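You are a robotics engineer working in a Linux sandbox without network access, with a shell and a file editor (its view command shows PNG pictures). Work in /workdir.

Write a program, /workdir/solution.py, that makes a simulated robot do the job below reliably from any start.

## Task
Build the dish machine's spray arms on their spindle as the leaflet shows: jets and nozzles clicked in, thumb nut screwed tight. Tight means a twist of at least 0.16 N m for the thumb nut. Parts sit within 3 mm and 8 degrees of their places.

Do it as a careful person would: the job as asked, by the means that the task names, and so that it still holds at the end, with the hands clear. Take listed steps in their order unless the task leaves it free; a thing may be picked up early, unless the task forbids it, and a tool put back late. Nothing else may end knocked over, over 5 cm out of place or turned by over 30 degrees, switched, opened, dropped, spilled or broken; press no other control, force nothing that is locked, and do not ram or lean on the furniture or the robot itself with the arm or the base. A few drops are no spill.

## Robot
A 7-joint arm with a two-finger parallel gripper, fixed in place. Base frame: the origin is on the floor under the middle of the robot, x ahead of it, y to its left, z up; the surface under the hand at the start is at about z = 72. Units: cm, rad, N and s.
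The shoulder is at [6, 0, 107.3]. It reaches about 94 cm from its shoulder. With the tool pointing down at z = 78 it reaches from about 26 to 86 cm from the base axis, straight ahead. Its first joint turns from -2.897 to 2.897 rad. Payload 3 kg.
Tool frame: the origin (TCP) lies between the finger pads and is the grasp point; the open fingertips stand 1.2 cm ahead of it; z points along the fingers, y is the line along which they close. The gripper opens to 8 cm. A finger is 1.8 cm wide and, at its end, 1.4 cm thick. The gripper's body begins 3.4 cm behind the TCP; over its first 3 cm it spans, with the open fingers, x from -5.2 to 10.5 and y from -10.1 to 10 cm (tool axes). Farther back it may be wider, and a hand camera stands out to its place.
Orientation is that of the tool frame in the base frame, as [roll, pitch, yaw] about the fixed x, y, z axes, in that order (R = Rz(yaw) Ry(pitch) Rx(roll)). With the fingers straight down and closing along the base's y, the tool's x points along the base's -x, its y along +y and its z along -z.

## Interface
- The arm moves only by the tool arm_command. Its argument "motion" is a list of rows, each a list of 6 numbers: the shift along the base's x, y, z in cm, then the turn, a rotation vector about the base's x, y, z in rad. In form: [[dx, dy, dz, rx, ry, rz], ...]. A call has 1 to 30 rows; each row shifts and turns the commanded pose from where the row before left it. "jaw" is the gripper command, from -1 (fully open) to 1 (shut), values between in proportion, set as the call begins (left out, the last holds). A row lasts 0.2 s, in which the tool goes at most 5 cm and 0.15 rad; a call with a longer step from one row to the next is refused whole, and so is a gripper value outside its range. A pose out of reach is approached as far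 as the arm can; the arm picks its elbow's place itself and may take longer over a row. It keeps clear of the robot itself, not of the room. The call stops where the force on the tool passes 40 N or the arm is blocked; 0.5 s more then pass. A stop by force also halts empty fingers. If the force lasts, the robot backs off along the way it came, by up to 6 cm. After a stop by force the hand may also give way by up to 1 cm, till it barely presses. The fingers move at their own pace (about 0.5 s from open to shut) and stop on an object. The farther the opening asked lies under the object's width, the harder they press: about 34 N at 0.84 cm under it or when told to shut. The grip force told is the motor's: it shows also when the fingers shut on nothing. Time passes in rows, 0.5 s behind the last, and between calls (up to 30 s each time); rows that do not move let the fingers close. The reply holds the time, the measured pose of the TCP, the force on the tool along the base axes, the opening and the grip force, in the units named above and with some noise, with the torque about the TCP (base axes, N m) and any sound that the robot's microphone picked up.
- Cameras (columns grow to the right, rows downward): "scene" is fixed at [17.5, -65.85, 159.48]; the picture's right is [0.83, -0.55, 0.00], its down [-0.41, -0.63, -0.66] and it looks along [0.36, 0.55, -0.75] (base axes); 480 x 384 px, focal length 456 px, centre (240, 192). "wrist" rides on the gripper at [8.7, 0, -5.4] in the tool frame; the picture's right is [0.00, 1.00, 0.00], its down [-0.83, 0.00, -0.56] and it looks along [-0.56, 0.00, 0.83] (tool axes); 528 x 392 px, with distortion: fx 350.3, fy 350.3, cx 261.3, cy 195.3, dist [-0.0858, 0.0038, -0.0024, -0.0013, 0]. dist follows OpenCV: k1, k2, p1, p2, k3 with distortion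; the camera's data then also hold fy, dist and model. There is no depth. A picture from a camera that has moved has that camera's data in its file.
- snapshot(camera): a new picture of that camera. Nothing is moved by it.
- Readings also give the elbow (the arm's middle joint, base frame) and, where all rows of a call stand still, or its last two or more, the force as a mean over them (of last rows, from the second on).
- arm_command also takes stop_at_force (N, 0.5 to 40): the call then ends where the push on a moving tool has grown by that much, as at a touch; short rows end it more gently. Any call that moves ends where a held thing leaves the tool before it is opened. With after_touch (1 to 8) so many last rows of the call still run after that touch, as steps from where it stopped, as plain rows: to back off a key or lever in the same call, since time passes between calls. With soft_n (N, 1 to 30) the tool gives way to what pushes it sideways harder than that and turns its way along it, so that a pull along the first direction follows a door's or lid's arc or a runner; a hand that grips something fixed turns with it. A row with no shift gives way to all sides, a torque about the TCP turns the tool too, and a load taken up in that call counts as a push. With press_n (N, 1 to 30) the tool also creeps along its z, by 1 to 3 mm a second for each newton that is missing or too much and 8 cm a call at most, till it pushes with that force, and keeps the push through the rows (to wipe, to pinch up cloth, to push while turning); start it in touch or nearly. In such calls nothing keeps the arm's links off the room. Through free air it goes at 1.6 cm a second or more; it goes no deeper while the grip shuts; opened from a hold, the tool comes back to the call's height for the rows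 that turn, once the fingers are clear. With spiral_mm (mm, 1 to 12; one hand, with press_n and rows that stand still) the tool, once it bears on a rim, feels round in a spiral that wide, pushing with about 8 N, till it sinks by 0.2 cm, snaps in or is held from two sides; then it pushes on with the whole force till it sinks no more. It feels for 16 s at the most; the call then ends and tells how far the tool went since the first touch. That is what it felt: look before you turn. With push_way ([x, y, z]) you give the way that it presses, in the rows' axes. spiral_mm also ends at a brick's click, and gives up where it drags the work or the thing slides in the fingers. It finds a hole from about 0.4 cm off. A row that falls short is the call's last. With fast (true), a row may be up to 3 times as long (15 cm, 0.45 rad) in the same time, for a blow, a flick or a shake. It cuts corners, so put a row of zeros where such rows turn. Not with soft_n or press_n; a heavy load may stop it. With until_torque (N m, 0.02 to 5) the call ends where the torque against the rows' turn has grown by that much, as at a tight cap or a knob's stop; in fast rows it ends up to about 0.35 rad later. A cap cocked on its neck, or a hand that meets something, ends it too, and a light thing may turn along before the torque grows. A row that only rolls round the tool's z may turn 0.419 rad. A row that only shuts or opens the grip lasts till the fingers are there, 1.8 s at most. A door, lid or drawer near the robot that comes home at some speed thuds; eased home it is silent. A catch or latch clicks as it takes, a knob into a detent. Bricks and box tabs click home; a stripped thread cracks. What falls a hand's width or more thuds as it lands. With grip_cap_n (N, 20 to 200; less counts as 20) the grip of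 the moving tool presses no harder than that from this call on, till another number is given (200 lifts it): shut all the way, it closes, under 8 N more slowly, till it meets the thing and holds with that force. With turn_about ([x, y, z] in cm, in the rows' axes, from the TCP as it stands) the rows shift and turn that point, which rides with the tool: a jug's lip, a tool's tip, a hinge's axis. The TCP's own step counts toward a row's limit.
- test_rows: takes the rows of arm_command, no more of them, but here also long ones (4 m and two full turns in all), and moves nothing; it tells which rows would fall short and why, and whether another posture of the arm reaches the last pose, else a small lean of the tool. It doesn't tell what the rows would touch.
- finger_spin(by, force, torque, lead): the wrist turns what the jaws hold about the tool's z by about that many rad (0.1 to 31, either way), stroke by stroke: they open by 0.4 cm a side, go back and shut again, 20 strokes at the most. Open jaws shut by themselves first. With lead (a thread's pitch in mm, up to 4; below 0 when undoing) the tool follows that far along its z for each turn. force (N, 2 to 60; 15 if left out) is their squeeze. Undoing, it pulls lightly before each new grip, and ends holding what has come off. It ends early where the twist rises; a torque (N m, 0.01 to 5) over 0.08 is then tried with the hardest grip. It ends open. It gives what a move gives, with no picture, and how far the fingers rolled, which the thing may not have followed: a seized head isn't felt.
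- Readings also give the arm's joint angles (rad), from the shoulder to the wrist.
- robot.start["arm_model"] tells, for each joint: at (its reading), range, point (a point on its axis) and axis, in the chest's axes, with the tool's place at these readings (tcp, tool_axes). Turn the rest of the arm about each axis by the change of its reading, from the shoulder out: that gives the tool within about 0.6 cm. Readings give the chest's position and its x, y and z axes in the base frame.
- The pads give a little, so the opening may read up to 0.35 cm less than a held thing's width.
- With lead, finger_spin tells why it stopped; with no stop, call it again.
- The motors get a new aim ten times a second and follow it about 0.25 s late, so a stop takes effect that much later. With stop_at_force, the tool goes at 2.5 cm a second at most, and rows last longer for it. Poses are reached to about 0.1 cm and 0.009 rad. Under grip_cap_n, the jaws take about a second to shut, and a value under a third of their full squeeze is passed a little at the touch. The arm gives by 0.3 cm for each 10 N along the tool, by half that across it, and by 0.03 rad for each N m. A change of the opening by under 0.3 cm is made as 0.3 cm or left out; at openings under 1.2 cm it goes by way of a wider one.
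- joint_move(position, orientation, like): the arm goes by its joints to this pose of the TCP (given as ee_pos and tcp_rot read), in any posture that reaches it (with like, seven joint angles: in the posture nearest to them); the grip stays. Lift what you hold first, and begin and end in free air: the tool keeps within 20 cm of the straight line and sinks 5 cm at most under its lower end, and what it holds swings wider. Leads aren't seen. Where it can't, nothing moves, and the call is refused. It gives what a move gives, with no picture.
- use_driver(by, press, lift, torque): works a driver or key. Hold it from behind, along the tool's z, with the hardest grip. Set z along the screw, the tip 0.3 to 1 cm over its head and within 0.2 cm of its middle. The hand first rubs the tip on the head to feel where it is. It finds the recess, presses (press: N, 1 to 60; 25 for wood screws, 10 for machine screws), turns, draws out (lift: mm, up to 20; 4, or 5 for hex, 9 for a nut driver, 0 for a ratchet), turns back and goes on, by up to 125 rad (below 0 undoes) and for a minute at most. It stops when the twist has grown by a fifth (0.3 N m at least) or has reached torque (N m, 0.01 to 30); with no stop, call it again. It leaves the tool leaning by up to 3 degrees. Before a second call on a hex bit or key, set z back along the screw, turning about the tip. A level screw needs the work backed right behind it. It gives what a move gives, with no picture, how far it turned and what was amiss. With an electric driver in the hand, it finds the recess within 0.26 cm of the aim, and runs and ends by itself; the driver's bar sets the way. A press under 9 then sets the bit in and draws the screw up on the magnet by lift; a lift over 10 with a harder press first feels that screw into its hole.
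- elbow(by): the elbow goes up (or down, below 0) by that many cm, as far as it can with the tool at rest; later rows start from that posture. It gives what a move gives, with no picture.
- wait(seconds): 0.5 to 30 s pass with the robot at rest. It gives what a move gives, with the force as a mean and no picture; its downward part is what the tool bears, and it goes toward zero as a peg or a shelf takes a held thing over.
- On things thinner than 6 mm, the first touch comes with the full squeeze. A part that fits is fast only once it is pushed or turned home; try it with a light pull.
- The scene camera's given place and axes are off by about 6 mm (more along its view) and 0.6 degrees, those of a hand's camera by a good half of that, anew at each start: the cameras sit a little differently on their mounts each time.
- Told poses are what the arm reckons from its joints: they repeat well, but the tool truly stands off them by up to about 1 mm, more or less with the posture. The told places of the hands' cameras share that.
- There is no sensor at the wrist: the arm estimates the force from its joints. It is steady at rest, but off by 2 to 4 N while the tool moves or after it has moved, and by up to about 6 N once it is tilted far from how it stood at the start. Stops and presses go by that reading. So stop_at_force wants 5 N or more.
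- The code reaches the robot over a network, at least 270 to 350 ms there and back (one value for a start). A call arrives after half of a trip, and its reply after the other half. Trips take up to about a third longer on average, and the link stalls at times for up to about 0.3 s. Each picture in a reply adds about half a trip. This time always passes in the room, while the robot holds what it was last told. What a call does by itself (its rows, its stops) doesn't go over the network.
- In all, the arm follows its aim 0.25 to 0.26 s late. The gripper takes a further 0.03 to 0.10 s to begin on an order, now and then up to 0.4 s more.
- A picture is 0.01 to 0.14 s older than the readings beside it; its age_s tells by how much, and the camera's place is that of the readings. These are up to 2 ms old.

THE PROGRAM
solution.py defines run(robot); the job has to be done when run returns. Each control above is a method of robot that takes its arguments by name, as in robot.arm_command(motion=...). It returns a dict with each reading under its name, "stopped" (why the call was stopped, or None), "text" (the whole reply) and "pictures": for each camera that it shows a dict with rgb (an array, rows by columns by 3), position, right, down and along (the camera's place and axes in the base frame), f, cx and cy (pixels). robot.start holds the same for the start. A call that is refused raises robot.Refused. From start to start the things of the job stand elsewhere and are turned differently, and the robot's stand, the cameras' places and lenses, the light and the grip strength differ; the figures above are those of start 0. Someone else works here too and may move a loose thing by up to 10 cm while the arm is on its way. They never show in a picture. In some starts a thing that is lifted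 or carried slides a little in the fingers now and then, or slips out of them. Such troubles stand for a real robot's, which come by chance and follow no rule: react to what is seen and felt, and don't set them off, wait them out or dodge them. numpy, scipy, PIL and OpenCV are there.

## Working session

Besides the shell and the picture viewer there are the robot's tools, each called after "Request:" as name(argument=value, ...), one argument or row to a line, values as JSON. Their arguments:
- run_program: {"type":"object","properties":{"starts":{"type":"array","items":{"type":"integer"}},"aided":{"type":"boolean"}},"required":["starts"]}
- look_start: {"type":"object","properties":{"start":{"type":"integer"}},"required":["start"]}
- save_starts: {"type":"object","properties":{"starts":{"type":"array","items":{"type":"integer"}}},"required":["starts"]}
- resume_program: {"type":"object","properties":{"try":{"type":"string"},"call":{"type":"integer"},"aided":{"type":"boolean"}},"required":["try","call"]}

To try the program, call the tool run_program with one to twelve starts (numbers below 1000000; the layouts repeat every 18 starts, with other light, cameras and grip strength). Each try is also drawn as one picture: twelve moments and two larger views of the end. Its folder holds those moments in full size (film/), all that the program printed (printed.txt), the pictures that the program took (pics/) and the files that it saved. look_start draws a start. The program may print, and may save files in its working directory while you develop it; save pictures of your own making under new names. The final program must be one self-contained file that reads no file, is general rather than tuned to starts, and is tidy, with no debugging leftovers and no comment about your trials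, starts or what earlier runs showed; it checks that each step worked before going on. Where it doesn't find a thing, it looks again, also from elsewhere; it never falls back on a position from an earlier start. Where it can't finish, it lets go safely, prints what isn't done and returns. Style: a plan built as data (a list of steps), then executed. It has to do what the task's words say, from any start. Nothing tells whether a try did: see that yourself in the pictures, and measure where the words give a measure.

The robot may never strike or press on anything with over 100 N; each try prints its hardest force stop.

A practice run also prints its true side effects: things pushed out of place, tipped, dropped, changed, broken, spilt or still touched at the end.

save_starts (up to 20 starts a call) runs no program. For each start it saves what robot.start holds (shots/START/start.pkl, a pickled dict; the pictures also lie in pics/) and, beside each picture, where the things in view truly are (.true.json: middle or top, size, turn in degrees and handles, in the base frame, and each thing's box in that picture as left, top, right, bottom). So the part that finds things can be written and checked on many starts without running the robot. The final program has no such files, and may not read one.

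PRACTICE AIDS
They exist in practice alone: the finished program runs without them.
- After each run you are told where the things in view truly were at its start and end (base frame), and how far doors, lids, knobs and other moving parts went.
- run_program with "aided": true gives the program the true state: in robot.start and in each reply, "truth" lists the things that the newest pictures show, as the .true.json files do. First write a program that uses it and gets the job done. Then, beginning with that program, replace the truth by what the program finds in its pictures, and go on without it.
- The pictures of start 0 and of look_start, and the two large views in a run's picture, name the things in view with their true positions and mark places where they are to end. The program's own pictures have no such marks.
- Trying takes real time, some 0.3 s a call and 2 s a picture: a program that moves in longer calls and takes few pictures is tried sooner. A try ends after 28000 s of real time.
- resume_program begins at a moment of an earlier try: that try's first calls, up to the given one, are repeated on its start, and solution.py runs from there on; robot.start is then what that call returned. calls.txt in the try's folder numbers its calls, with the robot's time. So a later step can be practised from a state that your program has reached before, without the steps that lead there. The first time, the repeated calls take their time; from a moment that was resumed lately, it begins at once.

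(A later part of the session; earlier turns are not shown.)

```bash
cd /workdir && sed -n 2040,2390p solution.py
```

```text
    # Fitting

    def over_tip(self, spins=ROUND, heading=0.0):
        """Brings the held part just over the spindle's tip; gives the pose at which it meets the tip."""
        hand, held, spindle = self.hand, self.held, self.world.one("spindle")
        seat = self.on_spindle(TABLE + TIP - 0.5, heading)
        tool = self.planner.threading(held, seat, spins)
        tool = self.planner.threading(held, seat) if tool is None else tool
        if tool is None:
            self.lay()
            raise Hitch(f"the {held.part.kind} can't be brought over the spindle as it is held")
        self.move(shifted(tool, Z * 2.7))
        view, shown = self.look_at_hold()
        if not self.holds_well():
            raise Hitch(f"the {held.part.kind} has slid in the fingers")
        views = [view.without([shown] + self.world.fitted())]
        at = fit(views, SPINDLE, spindle.at, [0.03, 0.03, 0.02, 1e-3, 1e-3, 1e-3], FINE[1:])
        tool = aligned(tool, held.hold, shifted(at, Z * TIP))
        hand.line(shifted(tool, Z * 1.2), 1.0)
        hand.creep(shifted(tool, Z * 0.5))
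        hand.aim = hand.measured
        return tool

    def feel_in(self, tool, depth, enough):
        """Lowers the held part by depth, feeling round where it catches; False unless it sinks by enough."""
        hand = self.hand
        for aside in FEELERS:
            start = shifted(tool, aside)
            if aside.any():
                hand.creep(shifted(start, Z * min(0.3, hand.measured[2, 3] + 0.25 - tool[2, 3])))
            hand.feel(shifted(start, -depth * Z), 8, 0.2)
            self.check_hold()
            if hand.measured[2, 3] < tool[2, 3] - enough:
                return True
        return False

    def thread(self, kind):
        """Gets a ring or an arm onto the stack and sees that it sits there."""
        if not any(part.fitted for part in self.world.all(kind)):
            self.slip_on(kind)
        part = self.world.one(kind)
        self.hand.open(OPEN)
        if not self.shows(part):
            self.world.lose(part, self.axis)
            raise Hitch(f"the {kind} does not show in its place")
        self.top += part.shape.high[2]

    def slip_on(self, kind):
        """Fetches a ring or an arm, slips it over the spindle and lets it down."""
        hand, held = self.hand, self.fetch(kind)
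        part = held.part
        ghosts = [ghost for ghost in self.ghosts if ghost.kind == kind]
        tool = self.over_tip((0, math.pi), ghosts[0].heading) if ghosts else self.over_tip()
        obstacles = self.planner.obstacles(part)
        depth = TABLE + TIP - self.top
        depth = next((down - 0.1 for down in np.arange(1.6, depth, 0.1)
                      if obstacles.body(shifted(tool, -down * Z)) < 0.3
                      or obstacles.fingers(shifted(tool, -down * Z), held.width + 1) < 0.05), depth)
        if not self.feel_in(tool, depth, min(depth - 0.25, TIP - SHOULDER + 0.5)):
            hand.line(shifted(tool, 1.5 * Z))
            self.misses += 2
            raise Hitch(f"the {kind} caught on the spindle")
        seat = self.on_spindle(self.top, bearing((hand.measured @ held.hold)[:3, 0]))
        self.let_go()
        part.at, part.rest, part.fitted = seat, self.top, True
        hand.line(shifted(tool, 3 * Z))

    def shows(self, part):
        """Whether a fitted part is seen in its place, from here or else from two other sides."""
        return self.sits(part, [self.hand.look()]) or self.sits(part, self.views_of([part.middle] * 2, 20))

    def sits(self, part, views):
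        self.world.follow_arms(views)
        views = [view.without(self.world.over(part.at[2, 3])) for view in views]
        at = fit(views, part.shape, part.at, [0.1, 0.1, 0.15, 0.03, 0.03, 0.02], FINE)
        part.score = agreement(views, part.shape, at, part.colour)
        return part.score > 0.33 and norm((at - part.at)[:3, 3]) < 0.3

    def plug(self, kind, reach):
        """Clicks a jet or a nozzle into the socket at this reach along its arm."""
        arm = self.world.one(HOSTS[kind])
        if self.standing is None:
            self.set_in(kind, arm, reach)
        part = self.standing
        if not self.clicked_in(part, reach):
            self.press_home(part, reach)
        part.at, self.standing = arm.at @ pose((reach, 0, arm.shape.seat)), None

    def set_in(self, kind, arm, reach):
        """Fetches a part, sets its stem into a socket and pushes it in."""
        hand = self.hand
        if self.planner.reaches(arm, reach) == np.inf:
            self.set_arms([ghost.heading for ghost in self.ghosts], 4 * DEG)
        part = self.fetch(kind).part
        tool = self.over_socket(arm, reach)
        hand.snapped = False
        depth = self.slide_in(tool, arm, reach)
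        self.check_hold()
        if not hand.snapped and not (ENTERED < depth < 0.05 - part.shape.low[2] and self.at_socket(arm, reach)):
            hand.aim = hand.measured
            hand.line(shifted(hand.aim, Z * (tool[2, 3] + 1.0 - hand.aim[2, 3])), 0.3)
            self.misses += 1
            raise Hitch(f"the {kind} missed its socket")
        self.push_in(arm, reach)
        hand.line(shifted(hand.aim, Z * (tool[2, 3] + 2.2 - hand.aim[2, 3])), 0.5)
        hand.line(hovering(tool, 2.6))

    def push_in(self, arm, reach):
        """Pushes the held part into its socket as hard as the grip allows, and lets go of it gently."""
        hand, part = self.hand, self.held.part
        if not hand.snapped:
            self.right_stem(arm, reach)
        hand.bear_down(IN_GRIP_N)
        hand.bear_down(TOUCH_N)
        self.check_hold()
        level_arm, tipped_arm = (self.world.stance(arm, arm.heading, side) for side in (0, np.sign(reach)))
        hand.aim = hand.measured
        hand.follow(steps_between(hand.aim, level_arm @ inv(tipped_arm) @ hand.aim, 0.15, 0.02))
        self.let_go(0.8)
        part.host, part.fitted, self.standing = arm, True, part
        part.at = arm.at @ pose((reach, 0, arm.shape.seat + (0 if hand.snapped else 0.4)))

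    def slide_in(self, tool, arm, reach):
        """Stands the stem on the bar, which keeps the arm from spinning away, and slides it into the socket.

        Gives how far the stem has sunk below the face of the bar.
        """
        hand, pushed = self.hand, self.world.stance(arm, arm.heading, np.sign(reach))
        start, outward = landing(tool, arm, reach), pushed[:3, 0] * np.sign(reach)
        beside = (landing(mouth(arm, reach), arm, reach) - mouth(arm, reach))[:3, 3] @ outward
        tipping = apply(pushed - arm.at, np.array([reach, 0, arm.shape.seat]))
        start = shifted(start, outward * (tipping @ level(bearing(outward))))
        hand.line(shifted(start, Z * 1.3), 1.5)
        for up in (0.9, 0.6):
            hand.creep(shifted(start, Z * up))
        hand.aim = hand.measured
        hand.tare()
        hand.feel(shifted(start, Z * (tipping[2] - 0.8)), TOUCH_N, 0.1)
        if abs((hand.measured - start)[2, 3] - tipping[2]) > 0.6:
            return np.inf
        face = shifted(start, Z * (hand.measured - start)[2, 3] - beside * outward)
        hand.follow([shifted(face, beside * outward - PRELOAD * Z)] * 2)
        for offset in SLIDE:
            hand.follow(steps_between(hand.aim, shifted(face, offset * outward - PRELOAD * Z), 0.1))
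            if (hand.measured - hand.aim)[2, 3] < 0.03:
                break
        hand.feel(shifted(hand.aim, -1.2 * Z), 7, 0.1)
        return (face - hand.measured)[2, 3]

    def at_socket(self, arm, reach):
        """False if a picture shows that the held part has pivoted, or that its stem is not at the socket."""
        pitch = hand_pitch(self.held.hold)
        view, shown = self.look_at_hold()
        self.world.follow_arms([view], [shown])
        off = norm((apply(shown.at, shown.shape.low * Z) - mouth(arm, reach)[:3, 3])[:2])
        return abs(hand_pitch(self.held.hold) - pitch) < 10 * DEG and (arm.score < 0.5 or off < 0.5)

    def right_stem(self, arm, reach):
        """Turns the held part about the end of its stem into line with the socket."""
        hand, held = self.hand, self.held
        hand.aim, end = hand.measured, held.hold @ pose(held.part.shape.low * Z)
        goal = aligned(hand.aim, end, pose((hand.aim @ end)[:3, 3], mouth(arm, reach)[:3, :3]))
        hand.follow(steps_between(hand.aim, goal, 0.1, 0.025) + [goal])

    def press_home(self, part, reach):
        """Presses a part that stands in its socket home with the tips of the shut fingers."""
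        hand, arm, tips = self.hand, part.host, part.shape.high[2] + 1.2
        for up in (4.0, 1.6):
            self.move(shifted(self.above(part, mouth(arm, reach), tips, 0, arm.at[:3, 1]), Z * up))
            hand.open(0)
            if self.clicked_in(part, reach):
                return
        hand.snapped = False
        if norm(part.at[:3, 2] - arm.at[:3, 2]) > (7 if self.misses % 2 else 11) * DEG:
            self.straighten(part, reach)
            if self.clicked_in(part, reach):
                return
        tool = self.above(part, mouth(arm, reach), tips, 0, hand.aim[:3, 1])
        self.move(shifted(tool, Z * 1.0))
        hand.creep(shifted(tool, Z * 0.6))
        hand.tare()
        hand.feel(shifted(tool, -2.2 * Z), TOUCH_N, 0.1)
        hand.bear_down(FLAT_N)
        pressed = hand.push > FLAT_N - 4
        hand.bear_down(TOUCH_N)
        hand.aim = hand.measured
        hand.line(shifted(hand.aim, Z * (tool[2, 3] + 1.6 - hand.aim[2, 3])), 0.4)
        if not self.clicked_in(part, reach, pressed and self.misses > 1):
            self.misses += 1
            raise Hitch(f"the {part.kind} did not click in")

    def straighten(self, part, reach):
        """Takes hold of a part just as it leans in its socket, and pushes it in straight."""
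        hand, opening = self.hand, part.shape.width + 1.4
        tool = self.above(part, part.at, 1.3, opening, unit(np.cross(part.at[:3, 2], Z)))
        self.move(shifted(tool, Z * 3))
        hand.open(opening)
        hand.creep(shifted(tool, Z * 2))
        hand.feel(tool, 8)
        hand.tare()
        hand.open(part.shape.width + 0.3)
        hand.open(0)
        self.held, self.standing = Grip(part, tool, inv(hand.measured) @ part.at, part.shape.width), None
        part.host, part.fitted, arm = None, False, part.host
        hand.bear_down(TOUCH_N)
        self.push_in(arm, reach)
        hand.line(shifted(hand.aim, Z * 3), 0.5)
        hand.open(0)

    def above(self, part, frame, height, gap, across):
        tool = self.planner.above(part, frame[:3, :3], height, gap, across)
        if tool is None:
            raise Hitch(f"the fingers have no room over the {part.kind}")
        return tool

    def clicked_in(self, part, reach, pressed=False):
        """Looks how a part stands in its socket. It is home if it snapped and sits low, or lies flush once pressed."""
        world, views, snapped = self.world, [self.hand.look()], self.hand.snapped
        world.follow_arms(views)
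        if not world.follow_stem(part, reach, views, snapped):
            views = self.views_of([part.middle] * 2, 18)
            world.follow_arms(views)
            if not world.follow_stem(part, reach, views, snapped):
                self.standing = None
                world.lose(part, part.middle)
                raise Hitch(f"the {part.kind} has fallen out of its socket")
        proud = (inv(part.host.at) @ part.at)[2, 3] - part.host.shape.seat
        return proud < 0.45 if snapped else pressed and proud < 0.1

    def over_socket(self, arm, reach):
        """Brings the held part near a socket and looks at both; gives the pose at which the stem meets the mouth."""
        held, world = self.held, self.world
        for up in (HIGHER, 0, 0, 0):
            found = self.planner.plugging(held, arm, reach)
            if found is None:
                self.set_arms([ghost.heading for ghost in self.ghosts], 4 * DEG)
                raise Hitch(f"the socket for the {held.part.kind} is out of reach")
            planned, tool = mouth(arm, reach), found[1]
            self.move(shifted(hovering(tool), Z * up))
            view, shown = self.look_at_hold()
            world.follow_arms([view], [shown])
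            if not self.holds_well():
                raise Hitch(f"the {held.part.kind} has slid in the fingers")
            if up == 0 and norm((mouth(arm, reach) - planned)[:3, 3]) < 0.6:
                break
        views = [view.without([shown] + world.riders(arm))]
        guess = arm.at @ pose((reach, 0, arm.shape.seat))
        seen = fit(views, arm.shape.socket, guess, [0.1, 0.1, 0.002, 1e-3, 1e-3, 5e-3], FINE)
        dither = DITHER[self.misses % len(DITHER)] * arm.at[:3, 1]
        target = shifted(mouth(arm, reach), (seen - guess)[:3, 3] + dither)
        return aligned(tool, held.hold @ pose(held.part.shape.low * Z), target)

    def screw(self):
        """Starts the nut on the thread and turns it tight."""
        hand, headings = self.hand, np.array([arm.heading for arm in self.world.arms()])
        self.fetch("nut")
        if abs(wrap(headings - [arm.heading for arm in self.world.arms()], math.pi)).max() > 5 * DEG:
            self.cross_arms()
        grip = self.fetch("nut")
        part, tool = grip.part, self.over_tip()
        if not self.feel_in(tool, 0.9, 0.15):
            hand.line(shifted(tool, 1.5 * Z))
            self.misses += 2
            raise Hitch("the nut caught on the spindle's tip")
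        tight = "torque asked" in self.spin_nut(31, TIGHT_NM, LEAD_MM)
        self.held, tool = None, hand.aim
        part.at, part.fitted = self.on_spindle(self.top), True
        hand.follow(steps_between(tool, shifted(tool, 4 * Z), 2.0) + [shifted(tool, 4 * Z)] * 2)
        hand.open(OPEN)
        if not (tight and self.shows(part)):
            self.unscrew(grip, tool)
            raise Hitch("the nut did not run down tight")

    def spin_nut(self, by, torque, lead):
        """Turns the nut on and on till something stops that; gives the reason."""
        stops = (self.hand.turn_nut(by, torque, lead) for _ in range(5))
        return next(filter(None, stops), "")

    def unscrew(self, grip, tool):
        """Takes a nut that has not run down properly off the spindle again."""
        hand = self.hand
        self.move(shifted(tool, 3 * Z))
        hand.open(grip.opening)
        hand.feel(tool, 8)
        self.spin_nut(-31, 2 * TIGHT_NM, -LEAD_MM)
        hand.open(0)
        self.held, grip.part.fitted = grip, False
        if not hand.feel(shifted(hand.aim, 3 * Z), 12):
            self.let_go()
            self.world.lose(grip.part, self.axis)

    # Trying again

    def attempt(self, action, *arguments):
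        """Tries a step till it has worked; False if it still hasn't after many tries."""
        for failures in range(TRIES):
            self.planner.unrest = 0.5 * max(0, failures - 1)
            try:
                action(self, *arguments)
                return True
            except (Hitch, ValueError) as hitch:
                self.recover(hitch)
        return False

    def recover(self, hitch):
        """Tells of a hitch and gets the hand clear."""
        print(f"Hitch: {hitch}")
        hand = self.hand
        hand.aim = hand.measured
        with contextlib.suppress(Hitch):
            if self.held:
                self.check_hold()
        with contextlib.suppress(Hitch):
            if hand.aim[2, 3] < TABLE + 25:
                hand.rise(4)


PLAN = [
    ("find the parts", Job.survey),
    ("measure the spindle", Job.measure_spindle),
    ("clear the space round the spindle", Job.make_room),
    ("bearing on the spindle", Job.thread, "bearing"),
    ("wash arm on the spindle", Job.thread, "wash arm"),
    ("first blue jet in an inner socket", Job.plug, "blue jet", 6.5),
    ("first red jet in an outer socket", Job.plug, "red jet", -12.5),
    ("second red jet in an outer socket", Job.plug, "red jet", 12.5),
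    ("second blue jet in an inner socket", Job.plug, "blue jet", -6.5),
    ("spacer on the spindle", Job.thread, "spacer"),
    ("rinse arm on the spindle", Job.thread, "rinse arm"),
    ("first nozzle in the rinse arm", Job.plug, "nozzle", 5.5),
    ("second nozzle in the rinse arm", Job.plug, "nozzle", -11.0),
    ("third nozzle in the rinse arm", Job.plug, "nozzle", 11.0),
    ("fourth nozzle in the rinse arm", Job.plug, "nozzle", -5.5),
    ("washer on the spindle", Job.thread, "washer"),
    ("arms crossed", Job.cross_arms),
    ("thumb nut screwed tight", Job.screw),
    ("arms still crossed", Job.cross_arms, 6 * DEG),
]


def run(robot):
    job = Job(robot)
    for index, (_, *step) in enumerate(PLAN):
        if not job.attempt(*step):
            job.attempt(Job.free_hand)
            print("Not done: " + "; ".join(name for name, *_ in PLAN[index:]))
            return
    print("The spray arms are built.")
```

Request:
run_program(
  starts=[400,401,402,403,404,405,406,407,408,409,410,411],
  aided=false,
)

```text
start 400: the program ran to its end; ended at 1371 s after 559 calls; force stops 0; side effects: none; picture: runs/045_start400/film.png
truly, at the start (base frame, cm): arm bearing middle [56.8, 21.1, 74.4], turned 101.0 degrees; wash arm middle [68.5, 20.0, 73.2], turned -90.0 degrees; arm spacer middle [51.5, -5.0, 73.1], turned 7.0 degrees; rinse arm middle [69.6, -42.7, 73.0], turned -102.0 degrees; thrust washer middle [60.2, -38.3, 74.8], turned -88.0 degrees; red jet middle [76.0, 14.8, 73.0], turned 166.0 degrees; blue jet middle [42.1, 11.6, 73.0], turned -48.0 degrees; blue jet middle [44.4, 24.8, 73.0], turned -64.0 degrees; red jet middle [77.0, -6.1, 73.0], turned 13.0 degrees; rinse nozzle middle [50.5, 3.1, 72.7], turned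 129.0 degrees; rinse nozzle middle [65.3, -5.7, 73.3], turned 131.0 degrees; rinse nozzle middle [48.6, -41.1, 72.7], turned 179.0 degrees; rinse nozzle middle [50.5, -24.8, 72.7], turned 164.0 degrees; thumb nut middle [52.0, -32.1, 74.7], turned 40.0 degrees; nozzle rack middle [57.3, -34.3, 73.3], turned -88.0 degrees
truly, at the end (base frame, cm): wash arm middle [61.4, -6.0, 77.7], turned -90.0 degrees; arm spacer middle [61.5, -6.0, 80.0], turned 66.0 degrees; rinse arm middle [61.5, -5.9, 82.1], turned -1.0 degrees; thrust washer middle [61.5, -6.0, 83.3], turned 8.0 degrees; red jet middle [61.4, -18.5, 78.6], turned -4.0 degrees; blue jet middle [61.5, 0.5, 78.6], turned 173.0 degrees; blue jet middle [61.4, -12.5, 78.6], turned -180.0 degrees; red jet middle [61.5, 6.5, 78.6], turned 126.0 degrees; rinse nozzle middle [56.0, -5.9, 82.9], turned -67.0 degrees; rinse nozzle middle [50.5, -5.8, 82.9], turned -157.0 degrees; rinse nozzle middle [67.0, -6.0, 82.9], turned -18.0 degrees; rinse nozzle middle [72.5, -6.1, 82.9], turned -20.0 degrees; thumb nut middle [61.5, -6.0, 84.4], turned 69.0 degrees; nozzle rack middle [57.3, -34.3, 73.3], turned -89.0 degrees; jet rack middle [58.5, 18.1, 73.2], turned -90.0 degrees; spray arm leaflet middle [91.8, -4.7, 85.3], turned -91.0 degrees
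Hitch: the fingers did not close on the nozzle as they should
The spray arms are built.

start 401: the program ran to its end; ended at 1441 s after 620 calls; force stops 0; side effects: none; picture: runs/045_start401/film.png
truly, at the start (base frame, cm): arm bearing middle [50.4, -0.5, 72.5], turned -12.0 degrees; wash arm middle [77.2, 9.6, 73.2], turned 81.0 degrees; arm spacer middle [51.0, 5.0, 73.1], turned 178.0 degrees; rinse arm middle [72.0, -43.1, 73.0], turned -93.0 degrees; thrust washer middle [64.2, -48.6, 74.8], turned -94.0 degrees; red jet middle [45.6, 20.0, 73.0], turned -139.0 degrees; blue jet middle [71.6, -8.4, 73.3], turned 141.0 degrees; blue jet middle [76.8, -19.9, 73.0], turned -133.0 degrees; red jet middle [56.9, 25.9, 73.0], turned -21.0 degrees; rinse nozzle middle [77.2, -27.0, 72.7], turned 19.0 degrees; rinse nozzle middle [52.5, -33.1, 72.7], turned 134.0 degrees; rinse nozzle middle [78.3, -47.2, 72.7], turned -179.0 degrees; rinse nozzle middle [69.7, -24.2, 72.7], turned -157.0 degrees; thumb nut middle [65.5, -35.0, 74.7], turned 33.0 degrees; jet rack middle [62.1, 6.7, 73.2], turned -77.0 degrees
truly, at the end (base frame, cm): wash arm middle [66.5, -16.1, 77.7], turned 0.0 degrees; arm spacer middle [66.5, -16.1, 80.0], turned 131.0 degrees; rinse arm middle [66.4, -16.0, 82.1], turned -92.0 degrees; thrust washer middle [66.4, -16.0, 83.3], turned -94.0 degrees; red jet middle [79.0, -16.0, 78.6], turned 82.0 degrees; blue jet middle [60.0, -16.1, 78.6], turned -116.0 degrees; blue jet middle [73.0, -16.0, 78.6], turned 115.0 degrees; red jet middle [54.0, -16.1, 78.6], turned 179.0 degrees; rinse nozzle middle [66.1, -27.0, 83.0], turned -140.0 degrees; rinse nozzle middle [66.6, -10.5, 82.9], turned 171.0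 degrees; rinse nozzle middle [66.7, -5.0, 82.9], turned 59.0 degrees; rinse nozzle middle [66.3, -21.5, 82.9], turned 134.0 degrees; thumb nut middle [66.5, -16.0, 84.4], turned 49.0 degrees; jet rack middle [62.1, 6.7, 73.2], turned -77.0 degrees; spray arm leaflet middle [94.0, -18.6, 85.3], turned -88.0 degrees; nozzle rack middle [61.7, -44.5, 73.3], turned -94.0 degrees
Hitch: the arm did not get through: stopped in row 7: the held thing left the tool; the commanded pose is now the measured one
Hitch: the wash arm has slipped out of the fingers
The spray arms are built.

start 402: the program ran to its end; ended at 1503 s after 619 calls; force stops 0; side effects: none; picture: runs/045_start402/film.png
truly, at the start (base frame, cm): arm bearing middle [38.1, 48.4, 72.5], turned 70.0 degrees; wash arm middle [43.6, 69.4, 73.2], turned 135.0 degrees; arm spacer middle [42.0, 53.6, 73.4], turned 44.0 degrees; rinse arm middle [82.3, 39.5, 73.0], turned -44.0 degrees; thrust washer middle [77.3, 27.4, 74.8], turned -58.0 degrees; red jet middle [58.1, 63.4, 73.0], turned 80.0 degrees; blue jet middle [28.1, 49.9, 73.0], turned -51.0 degrees; blue jet middle [65.9, 45.8, 73.0], turned 119.0 degrees; red jet middle [53.9, 56.1, 73.0], turned -73.0 degrees; rinse nozzle middle [61.4, 19.2, 72.7], turned 25.0 degrees; rinse nozzle middle [57.6, 23.2, 72.7], turned 41.0 degrees; rinse nozzle middle [54.6, 26.4, 72.7], turned -159.0 degrees; rinse nozzle middle [71.2, 10.6, 72.7], turned 57.0 degrees; thumb nut middle [63.2, 40.9, 72.8], turned -89.0 degrees; jet rack middle [33.6, 61.9, 73.2], turned -45.0 degrees
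truly, at the end (base frame, cm): wash arm middle [54.8, 46.4, 77.7], turned 136.0 degrees; arm spacer middle [54.9, 46.3, 80.0], turned -136.0 degrees; rinse arm middle [54.9, 46.3, 82.1], turned -132.0 degrees; thrust washer middle [54.8, 46.3, 83.3], turned -94.0 degrees; red jet middle [45.8, 55.0, 78.6], turned 110.0 degrees; blue jet middle [50.2, 50.9, 78.6], turned -141.0 degrees; blue jet middle [59.5, 41.9, 78.6], turned -161.0 degrees; red jet middle [63.8, 37.7, 78.6], turned 34.0 degrees; rinse nozzle middle [47.5, 38.2, 82.9], turned -123.0 degrees; rinse nozzle middle [58.5, 50.4, 82.9], turned 138.0 degrees; rinse nozzle middle [51.2, 42.3, 82.9], turned 143.0 degrees; rinse nozzle middle [62.2, 54.5, 82.9], turned 100.0 degrees; thumb nut middle [54.8, 46.3, 84.4], turned -66.0 degrees; jet rack middle [33.6, 61.9, 73.2], turned -45.0 degrees; nozzle rack middle [72.8, 29.3, 73.3], turned -58.0 degrees; spray arm leaflet middle [76.1, 66.0, 85.3], turned -44.0 degrees
Hitch: the nozzle missed its socket
The spray arms are built.

start 403: the program ran to its end; ended at 1368 s after 561 calls; force stops 0; side effects: none; picture: runs/045_start403/film.png
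truly, at the start (base frame, cm): arm bearing middle [73.6, -39.5, 72.5], turned -56.0 degrees; wash arm middle [65.3, -36.8, 73.2], turned -135.0 degrees; arm spacer middle [39.9, -44.4, 73.1], turned -114.0 degrees; rinse arm middle [29.5, -74.6, 73.0], turned -137.0 degrees; thrust washer middle [20.6, -72.0, 74.8], turned -137.0 degrees; red jet middle [50.2, -53.7, 73.0], turned 90.0 degrees; blue jet middle [37.6, -36.3, 73.0], turned 66.0 degrees; blue jet middle [32.7, -38.7, 73.0], turned -130.0 degrees; red jet middle [56.6, -18.1, 73.0], turned -69.0 degrees; rinse nozzle middle [21.7, -48.9, 72.7], turned 32.0 degrees; rinse nozzle middle [32.3, -51.7, 72.7], turned 39.0 degrees; rinse nozzle middle [15.7, -54.7, 72.7], turned 142.0 degrees; rinse nozzle middle [8.4, -62.3, 72.7], turned 47.0 degrees; thumb nut middle [35.1, -59.6, 72.8], turned -121.0 degrees
truly, at the end (base frame, cm): wash arm middle [42.8, -51.3, 77.7], turned -135.0 degrees; arm spacer middle [42.8, -51.3, 80.0], turned -51.0 degrees; rinse arm middle [42.8, -51.2, 82.1], turned -46.0 degrees; thrust washer middle [42.8, -51.3, 83.3], turned -41.0 degrees; red jet middle [34.0, -60.2, 78.6], turned 132.0 degrees; blue jet middle [47.4, -46.7, 78.6], turned 134.0 degrees; blue jet middle [38.2, -55.9, 78.6], turned 139.0 degrees; red jet middle [51.6, -42.4, 78.6], turned 127.0 degrees; rinse nozzle middle [39.0, -47.3, 82.9], turned -136.0 degrees; rinse nozzle middle [46.6, -55.2, 82.9], turned -139.0 degrees; rinse nozzle middle [50.4, -59.2, 82.9], turned -89.0 degrees; rinse nozzle middle [35.1, -43.3, 82.9], turned 102.0 degrees; thumb nut middle [42.8, -51.3, 84.4], turned -98.0 degrees; jet rack middle [58.3, -30.1, 73.2], turned -135.0 degrees; spray arm leaflet middle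 [65.5, -67.2, 85.3], turned -136.0 degrees; nozzle rack middle [21.6, -67.2, 73.3], turned -137.0 degrees
The spray arms are built.

start 404: the program ran to its end; ended at 1288 s after 548 calls; force stops 0; side effects: none; picture: runs/045_start404/film.png
truly, at the start (base frame, cm): arm bearing middle [49.8, 19.1, 72.5], turned 116.0 degrees; wash arm middle [62.7, 5.8, 73.2], turned -170.0 degrees; arm spacer middle [71.7, 15.9, 73.1], turned -65.0 degrees; rinse arm middle [44.5, -27.8, 73.0], turned 64.0 degrees; thrust washer middle [65.3, -31.0, 74.8], turned -90.0 degrees; red jet middle [51.4, 36.7, 73.0], turned 42.0 degrees; blue jet middle [64.4, 38.8, 73.0], turned 125.0 degrees; blue jet middle [76.4, 20.6, 73.0], turned 175.0 degrees; red jet middle [54.1, -2.5, 73.0], turned 149.0 degrees; rinse nozzle middle [54.8, -7.7, 72.7], turned -125.0 degrees; rinse nozzle middle [70.7, -14.3, 72.7], turned 0.0 degrees; rinse nozzle middle [78.0, -21.4, 72.7], turned -86.0 degrees; rinse nozzle middle [72.7, -33.6, 72.7], turned 71.0 degrees; thumb nut middle [68.4, -39.9, 72.8], turned -30.0 degrees
truly, at the end (base frame, cm): wash arm middle [66.4, -1.0, 77.7], turned 91.0 degrees; arm spacer middle [66.5, -1.1, 80.0], turned -106.0 degrees; rinse arm middle [66.4, -1.0, 82.1], turned -177.0 degrees; thrust washer middle [66.4, -1.0, 83.3], turned -101.0 degrees; red jet middle [66.7, -13.5, 78.6], turned -148.0 degrees; blue jet middle [66.3, 5.5, 78.6], turned -178.0 degrees; blue jet middle [66.6, -7.5, 78.6], turned -178.0 degrees; red jet middle [66.1, 11.5, 78.6], turned 68.0 degrees; rinse nozzle middle [77.4, -0.4, 82.9], turned 51.0 degrees; rinse nozzle middle [71.9, -0.7, 82.9], turned -165.0 degrees; rinse nozzle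 middle [55.5, -1.7, 82.9], turned -87.0 degrees; rinse nozzle middle [61.0, -1.4, 82.9], turned 89.0 degrees; thumb nut middle [66.5, -1.0, 84.4], turned -8.0 degrees; spray arm leaflet middle [91.4, -9.9, 85.3], turned -87.0 degrees; nozzle rack middle [62.5, -27.0, 73.3], turned -90.0 degrees; jet rack middle [62.5, 25.0, 73.2], turned -90.0 degrees
Hitch: the fingers did not close on the nozzle as they should
The spray arms are built.

start 405: the program ran to its end; ended at 1346 s after 557 calls; force stops 0; side effects: none; picture: runs/045_start405/film.png
truly, at the start (base frame, cm): arm bearing middle [44.3, 64.9, 72.5], turned -53.0 degrees; wash arm middle [44.7, 75.9, 73.2], turned 135.0 degrees; arm spacer middle [36.3, 58.9, 75.0], turned -33.0 degrees; rinse arm middle [75.3, 42.8, 73.0], turned 149.0 degrees; thrust washer middle [71.6, 27.8, 74.8], turned -45.0 degrees; red jet middle [14.0, 67.4, 73.0], turned 145.0 degrees; blue jet middle [46.7, 57.2, 73.0], turned 118.0 degrees; blue jet middle [41.9, 54.2, 73.0], turned -8.0 degrees; red jet middle [23.2, 55.3, 73.0], turned -92.0 degrees; rinse nozzle middle [74.9, 31.6, 72.7], turned -170.0 degrees; rinse nozzle middle [59.8, 21.8, 72.7], turned -156.0 degrees; rinse nozzle middle [81.2, 25.2, 72.7], turned 10.0 degrees; rinse nozzle middle [60.0, 39.6, 72.7], turned 32.0 degrees; thumb nut middle [68.4, 17.7, 73.4], turned -8.0 degrees; nozzle rack middle [66.8, 28.6, 73.3], turned -45.0 degrees
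truly, at the end (base frame, cm): wash arm middle [51.3, 49.9, 77.7], turned 136.0 degrees; arm spacer middle [51.3, 49.9, 80.0], turned -104.0 degrees; rinse arm middle [51.3, 49.8, 82.1], turned -133.0 degrees; thrust washer middle [51.2, 49.9, 83.3], turned -71.0 degrees; red jet middle [42.3, 58.5, 78.6], turned 136.0 degrees; blue jet middle [46.6, 54.4, 78.6], turned -142.0 degrees; blue jet middle [56.0, 45.4, 78.6], turned -127.0 degrees; red jet middle [60.3, 41.2, 78.6], turned -134.0 degrees; rinse nozzle middle [43.8, 41.7, 82.9], turned -126.0 degrees; rinse nozzle middle [58.7, 57.9, 82.9], turned 106.0 degrees; rinse nozzle middle [55.0, 53.9, 82.9], turned 120.0 degrees; rinse nozzle middle [47.5, 45.8, 82.9], turned 33.0 degrees; thumb nut middle [51.3, 49.8, 84.4], turned 140.0 degrees; nozzle rack middle [66.8, 28.6, 73.3], turned -45.0 degrees; spray arm leaflet middle [70.4, 71.6, 85.3], turned -47.0 degrees; jet rack middle [31.7, 66.9, 73.2], turned -27.0 degrees
Hitch: the nozzle is not where it was
The spray arms are built.

start 406: the program ran to its end; ended at 1760 s after 725 calls; force stops 0; side effects: none; picture: runs/045_start406/film.png
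truly, at the start (base frame, cm): arm bearing middle [47.4, 74.9, 72.5], turned -6.0 degrees; wash arm middle [19.1, 62.9, 73.2], turned 45.0 degrees; arm spacer middle [23.1, 56.3, 73.1], turned 13.0 degrees; rinse arm middle [56.0, 35.7, 73.0], turned -179.0 degrees; thrust washer middle [78.7, 20.7, 74.8], turned -45.0 degrees; red jet middle [40.5, 40.1, 73.0], turned -55.0 degrees; blue jet middle [43.9, 65.3, 73.0], turned 14.0 degrees; blue jet middle [51.4, 62.6, 73.0], turned -40.0 degrees; red jet middle [55.9, 55.7, 73.0], turned -113.0 degrees; rinse nozzle middle [79.8, 31.5, 72.7], turned -38.0 degrees; rinse nozzle middle [84.8, 32.3, 72.7], turned 14.0 degrees; rinse nozzle middle [67.5, 43.5, 72.7], turned -103.0 degrees; rinse nozzle middle [76.0, 7.7, 72.7], turned -133.0 degrees; thumb nut middle [73.7, 31.2, 73.4], turned -117.0 degrees
truly, at the end (base frame, cm): wash arm middle [58.4, 42.8, 77.7], turned 134.0 degrees; arm spacer middle [58.4, 42.8, 80.0], turned 23.0 degrees; rinse arm middle [58.4, 42.7, 82.1], turned -135.0 degrees; thrust washer middle [58.4, 42.7, 83.3], turned -79.0 degrees; red jet middle [49.7, 51.8, 78.6], turned 154.0 degrees; blue jet middle [53.9, 47.5, 78.6], turned 52.0 degrees; blue jet middle [62.9, 38.2, 78.6], turned -119.0 degrees; red jet middle [67.1, 33.8, 78.6], turned -41.0 degrees; rinse nozzle middle [54.5, 38.9, 82.9], turned -10.0 degrees; rinse nozzle middle [50.6, 35.0, 82.9], turned -88.0 degrees; rinse nozzle middle [62.3, 46.6, 82.9], turned 130.0 degrees; rinse nozzle middle [66.1, 50.5, 82.9], turned 99.0 degrees; thumb nut middle [58.3, 42.8, 84.4], turned -75.0 degrees; spray arm leaflet middle [77.1, 58.5, 85.3], turned -46.0 degrees; nozzle rack middle [73.9, 21.5, 73.3], turned -46.0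 degrees; jet rack middle [37.1, 58.3, 73.2], turned -45.0 degrees
Hitch: the nut is not where it was
Hitch: the red jet is not where it was
Hitch: the arm did not get through: stopped in row 7: the held thing left the tool; the commanded pose is now the measured one
The spray arms are built.

start 407: the program ran to its end; ended at 1566 s after 649 calls; force stops 0; side effects: none; picture: runs/045_start407/film.png
truly, at the start (base frame, cm): arm bearing middle [85.6, -2.3, 72.5], turned 83.0 degrees; wash arm middle [82.9, 28.6, 73.2], turned -110.0 degrees; arm spacer middle [67.7, 8.8, 75.0], turned -5.0 degrees; rinse arm middle [84.6, -28.6, 73.0], turned -67.0 degrees; thrust washer middle [67.0, -33.9, 74.8], turned -101.0 degrees; red jet middle [90.4, 1.0, 73.0], turned 86.0 degrees; blue jet middle [61.4, 35.4, 73.0], turned 43.0 degrees; blue jet middle [71.9, 32.0, 73.0], turned -27.0 degrees; red jet middle [59.3, 3.5, 73.0], turned -142.0 degrees; rinse nozzle middle [73.5, 4.6, 72.7], turned 148.0 degrees; rinse nozzle middle [69.6, -12.7, 72.7], turned 104.0 degrees; rinse nozzle middle [61.7, -8.7, 72.7], turned -26.0 degrees; rinse nozzle middle [69.7, -38.8, 72.7], turned 86.0 degrees; thumb nut middle [80.9, -25.4, 73.2], turned 6.0 degrees; jet rack middle [64.3, 17.3, 73.2], turned -88.0 degrees
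truly, at the end (base frame, cm): wash arm middle [76.5, -6.0, 77.7], turned -179.0 degrees; arm spacer middle [76.5, -5.9, 80.0], turned -64.0 degrees; rinse arm middle [76.6, -6.0, 82.1], turned -90.0 degrees; thrust washer middle [76.5, -6.0, 83.3], turned -29.0 degrees; red jet middle [89.0, -5.7, 78.6], turned -67.0 degrees; blue jet middle [70.0, -6.1, 78.6], turned -88.0 degrees; blue jet middle [83.0, -5.8, 78.6], turned -90.0 degrees; red jet middle [64.0, -6.2, 78.6], turned -172.0 degrees; rinse nozzle middle [76.6, -17.0, 82.9], turned -88.0 degrees; rinse nozzle middle [76.5, 5.0, 82.9], turned -176.0 degrees; rinse nozzle middle [76.6, -0.5, 82.9], turned -178.0 degrees; rinse nozzle middle [76.5, -11.5, 82.9], turned 171.0 degrees; thumb nut middle [76.5, -6.0, 84.4], turned -154.0 degrees; nozzle rack middle [65.0, -29.5, 73.3], turned -101.0 degrees; spray arm leaflet middle [105.4, 1.9, 85.3], turned -94.0 degrees; jet rack middle [64.3, 17.3, 73.2], turned -88.0 degrees
Hitch: the wash arm is not where it was
The spray arms are built.

start 408: the program ran to its end; ended at 1334 s after 594 calls; force stops 2, the hardest at 87 N; side effects: wa jet3 on the floor; picture: runs/045_start408/film.png
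truly, at the start (base frame, cm): arm bearing middle [57.3, 42.1, 74.4], turned -72.0 degrees; wash arm middle [75.8, 35.2, 73.2], turned 92.0 degrees; arm spacer middle [59.8, 15.3, 73.1], turned 14.0 degrees; rinse arm middle [75.4, -7.6, 73.0], turned -84.0 degrees; thrust washer middle [62.1, -17.0, 74.8], turned -87.0 degrees; red jet middle [44.6, 26.8, 73.0], turned -112.0 degrees; blue jet middle [54.7, 53.2, 73.0], turned 132.0 degrees; blue jet middle [69.8, 52.1, 73.0], turned 76.0 degrees; red jet middle [39.9, 33.1, 73.0], turned 25.0 degrees; rinse nozzle middle [54.7, 0.3, 72.7], turned -126.0 degrees; rinse nozzle middle [82.3, 10.9, 72.7], turned -131.0 degrees; rinse nozzle middle [54.6, -27.0, 72.7], turned 13.0 degrees; rinse nozzle middle [71.2, 10.0, 72.7], turned -111.0 degrees; thumb nut middle [51.8, -17.5, 72.8], turned -29.0 degrees
truly, at the end (base frame, cm): wash arm middle [66.5, 14.0, 77.7], turned 147.0 degrees; arm spacer middle [46.1, -34.9, 73.1], turned -62.0 degrees; rinse arm middle [79.1, -13.0, 73.0], turned -87.0 degrees; thrust washer middle [62.1, -17.0, 74.8], turned -87.0 degrees; red jet middle [76.9, 7.2, 78.6], turned -116.0 degrees; blue jet middle [54.7, 53.2, 73.0], turned 132.0 degrees; blue jet middle [61.0, 17.6, 78.6], turned -93.0 degrees; rinse nozzle middle [44.3, -8.8, 72.8], turned 60.0 degrees; rinse nozzle middle [46.7, 40.0, 72.8], turned 120.0 degrees; rinse nozzle middle [54.6, -27.0, 72.7], turned 13.0 degrees; rinse nozzle middle [42.7, -25.4, 72.8], turned -120.0 degrees; thumb nut middle [51.8, -17.5, 72.8], turned -29.0 degrees; nozzle rack middle [59.1, -13.1, 73.3], turned -87.0 degrees; spray arm leaflet middle [96.7, 16.4, 85.3], turned -90.0 degrees
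Hitch: the arm did not get through: stopped in row 14: the held thing left the tool; the commanded pose is now the measured one
Hitch: not found: red jet
Hitch: not found: red jet
Hitch: not found: red jet
Hitch: not found: red jet
Hitch: not found: red jet
Hitch: not found: red jet
Hitch: not found: red jet
Hitch: not found: red jet
Not done: second red jet in an outer socket; second blue jet in an inner socket; spacer on the spindle; rinse arm on the spindle; first nozzle in the rinse arm; second nozzle in the rinse arm; third nozzle in the rinse arm; fourth nozzle in the rinse arm; washer on the spindle; arms crossed; thumb nut screwed tight; arms still crossed

start 409: the program ran to its end; ended at 1407 s after 593 calls; force stops 0; side effects: none; picture: runs/045_start409/film.png
truly, at the start (base frame, cm): arm bearing middle [40.3, 43.0, 72.5], turned 28.0 degrees; wash arm middle [36.8, 78.5, 73.2], turned 120.0 degrees; arm spacer middle [56.2, 43.8, 73.1], turned -166.0 degrees; rinse arm middle [72.2, 43.7, 73.0], turned 131.0 degrees; thrust washer middle [71.6, 27.8, 74.8], turned -45.0 degrees; red jet middle [24.8, 57.3, 73.0], turned -64.0 degrees; blue jet middle [11.7, 59.3, 73.0], turned -167.0 degrees; blue jet middle [50.6, 31.6, 73.0], turned 7.0 degrees; red jet middle [53.7, 60.2, 73.0], turned 15.0 degrees; rinse nozzle middle [57.2, 54.7, 72.7], turned -120.0 degrees; rinse nozzle middle [43.8, 36.2, 72.7], turned 54.0 degrees; rinse nozzle middle [50.6, 38.9, 72.7], turned -132.0 degrees; rinse nozzle middle [60.5, 24.1, 72.7], turned 156.0 degrees; thumb nut middle [60.8, 58.0, 72.8], turned 17.0 degrees; jet rack middle [30.1, 65.4, 73.2], turned -45.0 degrees
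truly, at the end (base frame, cm): wash arm middle [51.3, 49.9, 77.7], turned 136.0 degrees; arm spacer middle [51.3, 49.9, 80.0], turned 134.0 degrees; rinse arm middle [51.3, 49.9, 82.1], turned 47.0 degrees; thrust washer middle [51.3, 49.8, 83.3], turned -71.0 degrees; red jet middle [42.3, 58.6, 78.6], turned 135.0 degrees; blue jet middle [56.0, 45.4, 78.6], turned -134.0 degrees; blue jet middle [46.6, 54.4, 78.6], turned -136.0 degrees; red jet middle [60.3, 41.2, 78.6], turned -112.0 degrees; rinse nozzle middle [47.6, 45.9, 82.9], turned 126.0 degrees; rinse nozzle middle [55.1, 53.9, 82.9], turned 128.0 degrees; rinse nozzle middle [43.8, 41.9, 82.9], turned -123.0 degrees; rinse nozzle middle [58.9, 57.9, 82.9], turned 56.0 degrees; thumb nut middle [51.3, 49.9, 84.4], turned -28.0 degrees; jet rack middle [30.1, 65.4, 73.2], turned -45.0 degrees; nozzle rack middle [66.8, 28.6, 73.3], turned -45.0 degrees; spray arm leaflet middle [66.8, 75.3, 85.3], turned -45.0 degrees
The spray arms are built.

start 410: the program ran to its end; ended at 1478 s after 656 calls; force stops 0; side effects: none; picture: runs/045_start410/film.png
truly, at the start (base frame, cm): arm bearing middle [48.5, 14.0, 72.5], turned 1.0 degrees; wash arm middle [72.7, 19.4, 73.2], turned -84.0 degrees; arm spacer middle [55.3, 2.8, 73.1], turned 157.0 degrees; rinse arm middle [64.6, -28.9, 73.0], turned -84.0 degrees; thrust washer middle [52.9, -37.1, 74.8], turned -91.0 degrees; red jet middle [43.3, 11.0, 73.0], turned -171.0 degrees; blue jet middle [65.0, 4.5, 73.0], turned -69.0 degrees; blue jet middle [45.7, 26.1, 73.0], turned -24.0 degrees; red jet middle [51.5, -10.7, 73.0], turned 162.0 degrees; rinse nozzle middle [77.1, -20.2, 72.7], turned -142.0 degrees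; rinse nozzle middle [73.2, -19.9, 72.7], turned 42.0 degrees; rinse nozzle middle [58.9, -46.4, 72.7], turned -164.0 degrees; rinse nozzle middle [49.7, -16.3, 72.7], turned 136.0 degrees; thumb nut middle [71.9, -4.0, 72.8], turned -162.0 degrees; jet rack middle [57.5, 20.0, 73.2], turned -90.0 degrees
truly, at the end (base frame, cm): wash arm middle [61.4, -6.0, 77.7], turned -91.0 degrees; arm spacer middle [61.4, -6.0, 80.0], turned -159.0 degrees; rinse arm middle [61.5, -5.9, 82.1], turned -1.0 degrees; thrust washer middle [61.5, -5.9, 83.3], turned 4.0 degrees; red jet middle [61.3, -18.5, 78.6], turned -16.0 degrees; blue jet middle [61.4, -12.5, 78.6], turned -12.0 degrees; blue jet middle [61.5, 0.5, 78.6], turned 171.0 degrees; red jet middle [61.6, 6.5, 78.6], turned 155.0 degrees; rinse nozzle middle [67.0, -6.1, 83.0], turned -97.0 degrees; rinse nozzle middle [50.5, -5.7, 82.9], turned 108.0 degrees; rinse nozzle middle [72.4, -6.2, 82.9], turned -38.0 degrees; rinse nozzle middle [56.0, -5.8, 82.9], turned -87.0 degrees; thumb nut middle [61.5, -6.0, 84.4], turned -159.0 degrees; nozzle rack middle [50.1, -33.1, 73.3], turned -91.0 degrees; spray arm leaflet middle [90.6, -13.9, 85.3], turned -91.0 degrees; jet rack middle [57.5, 20.0, 73.2], turned -90.0 degrees
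The spray arms are built.

start 411: the program ran to its end; ended at 1341 s after 544 calls; force stops 0; side effects: none; picture: runs/045_start411/film.png
truly, at the start (base frame, cm): arm bearing middle [46.3, 8.1, 73.5], turned -125.0 degrees; wash arm middle [70.4, 23.5, 73.2], turned -103.0 degrees; arm spacer middle [80.5, 26.0, 73.1], turned -60.0 degrees; rinse arm middle [78.8, -19.5, 73.0], turned 90.0 degrees; thrust washer middle [66.4, -35.0, 74.8], turned -87.0 degrees; red jet middle [58.2, 33.3, 73.0], turned -153.0 degrees; blue jet middle [78.8, 1.4, 73.0], turned -135.0 degrees; blue jet middle [49.2, -2.7, 73.0], turned -149.0 degrees; red jet middle [61.5, 1.9, 73.0], turned 85.0 degrees; rinse nozzle middle [62.2, -17.7, 72.7], turned -80.0 degrees; rinse nozzle middle [53.7, -28.3, 72.7], turned 93.0 degrees; rinse nozzle middle [67.0, -13.2, 72.7], turned 142.0 degrees; rinse nozzle middle [65.9, -45.3, 72.7], turned -19.0 degrees; thumb nut middle [73.9, -39.3, 72.8], turned -28.0 degrees; nozzle rack middle [63.4, -31.1, 73.3], turned -87.0 degrees
truly, at the end (base frame, cm): wash arm middle [66.6, -6.0, 77.7], turned -91.0 degrees; arm spacer middle [66.6, -6.0, 80.0], turned -76.0 degrees; rinse arm middle [66.5, -6.0, 82.1], turned 179.0 degrees; thrust washer middle [66.5, -6.0, 83.3], turned -10.0 degrees; red jet middle [66.4, -18.5, 78.6], turned -89.0 degrees; blue jet middle [66.5, -12.5, 78.6], turned 163.0 degrees; blue jet middle [66.6, 0.5, 78.6], turned 172.0 degrees; red jet middle [66.7, 6.5, 78.6], turned 154.0 degrees; rinse nozzle middle [77.5, -6.1, 82.9], turned -61.0 degrees; rinse nozzle middle [61.0, -6.0, 82.9], turned -91.0 degrees; rinse nozzle middle [71.9, -6.1, 82.9], turned -89.0 degrees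; rinse nozzle middle [55.5, -5.9, 82.8], turned 165.0 degrees; thumb nut middle [66.5, -6.0, 84.4], turned -5.0 degrees; jet rack middle [52.9, 11.7, 73.2], turned -88.0 degrees; nozzle rack middle [63.4, -31.1, 73.3], turned -87.0 degrees; spray arm leaflet middle [95.6, -3.7, 85.3], turned -87.0 degrees
The spray arms are built.
```

```bash
cd /workdir; ls runs/045_start408 runs/045_start408/film; ls runs/045_start408/pics | wc -l; grep -n -i "stop\|force\|thud" runs/045_start408/calls.txt | grep -v "stop_at_force" | cut -c1-260 | head -20; head -5 runs/045_start408/calls.txt | cut -c1-300
```

```text
runs/045_start408:
calls.txt
film
film.png
pics
printed.txt
solution.py

runs/045_start408/film:
00_0s.png
01_76s.png
02_123s.png
03_158s.png
04_232s.png
05_323s.png
06_452s.png
07_624s.png
08_863s.png
09_1014s.png
10_1189s.png
11_1334s.png
448
1 3.9 s arm_command
2 4.2 s snapshot
3 7.3 s arm_command
4 7.6 s snapshot
5 10.7 s arm_command
```

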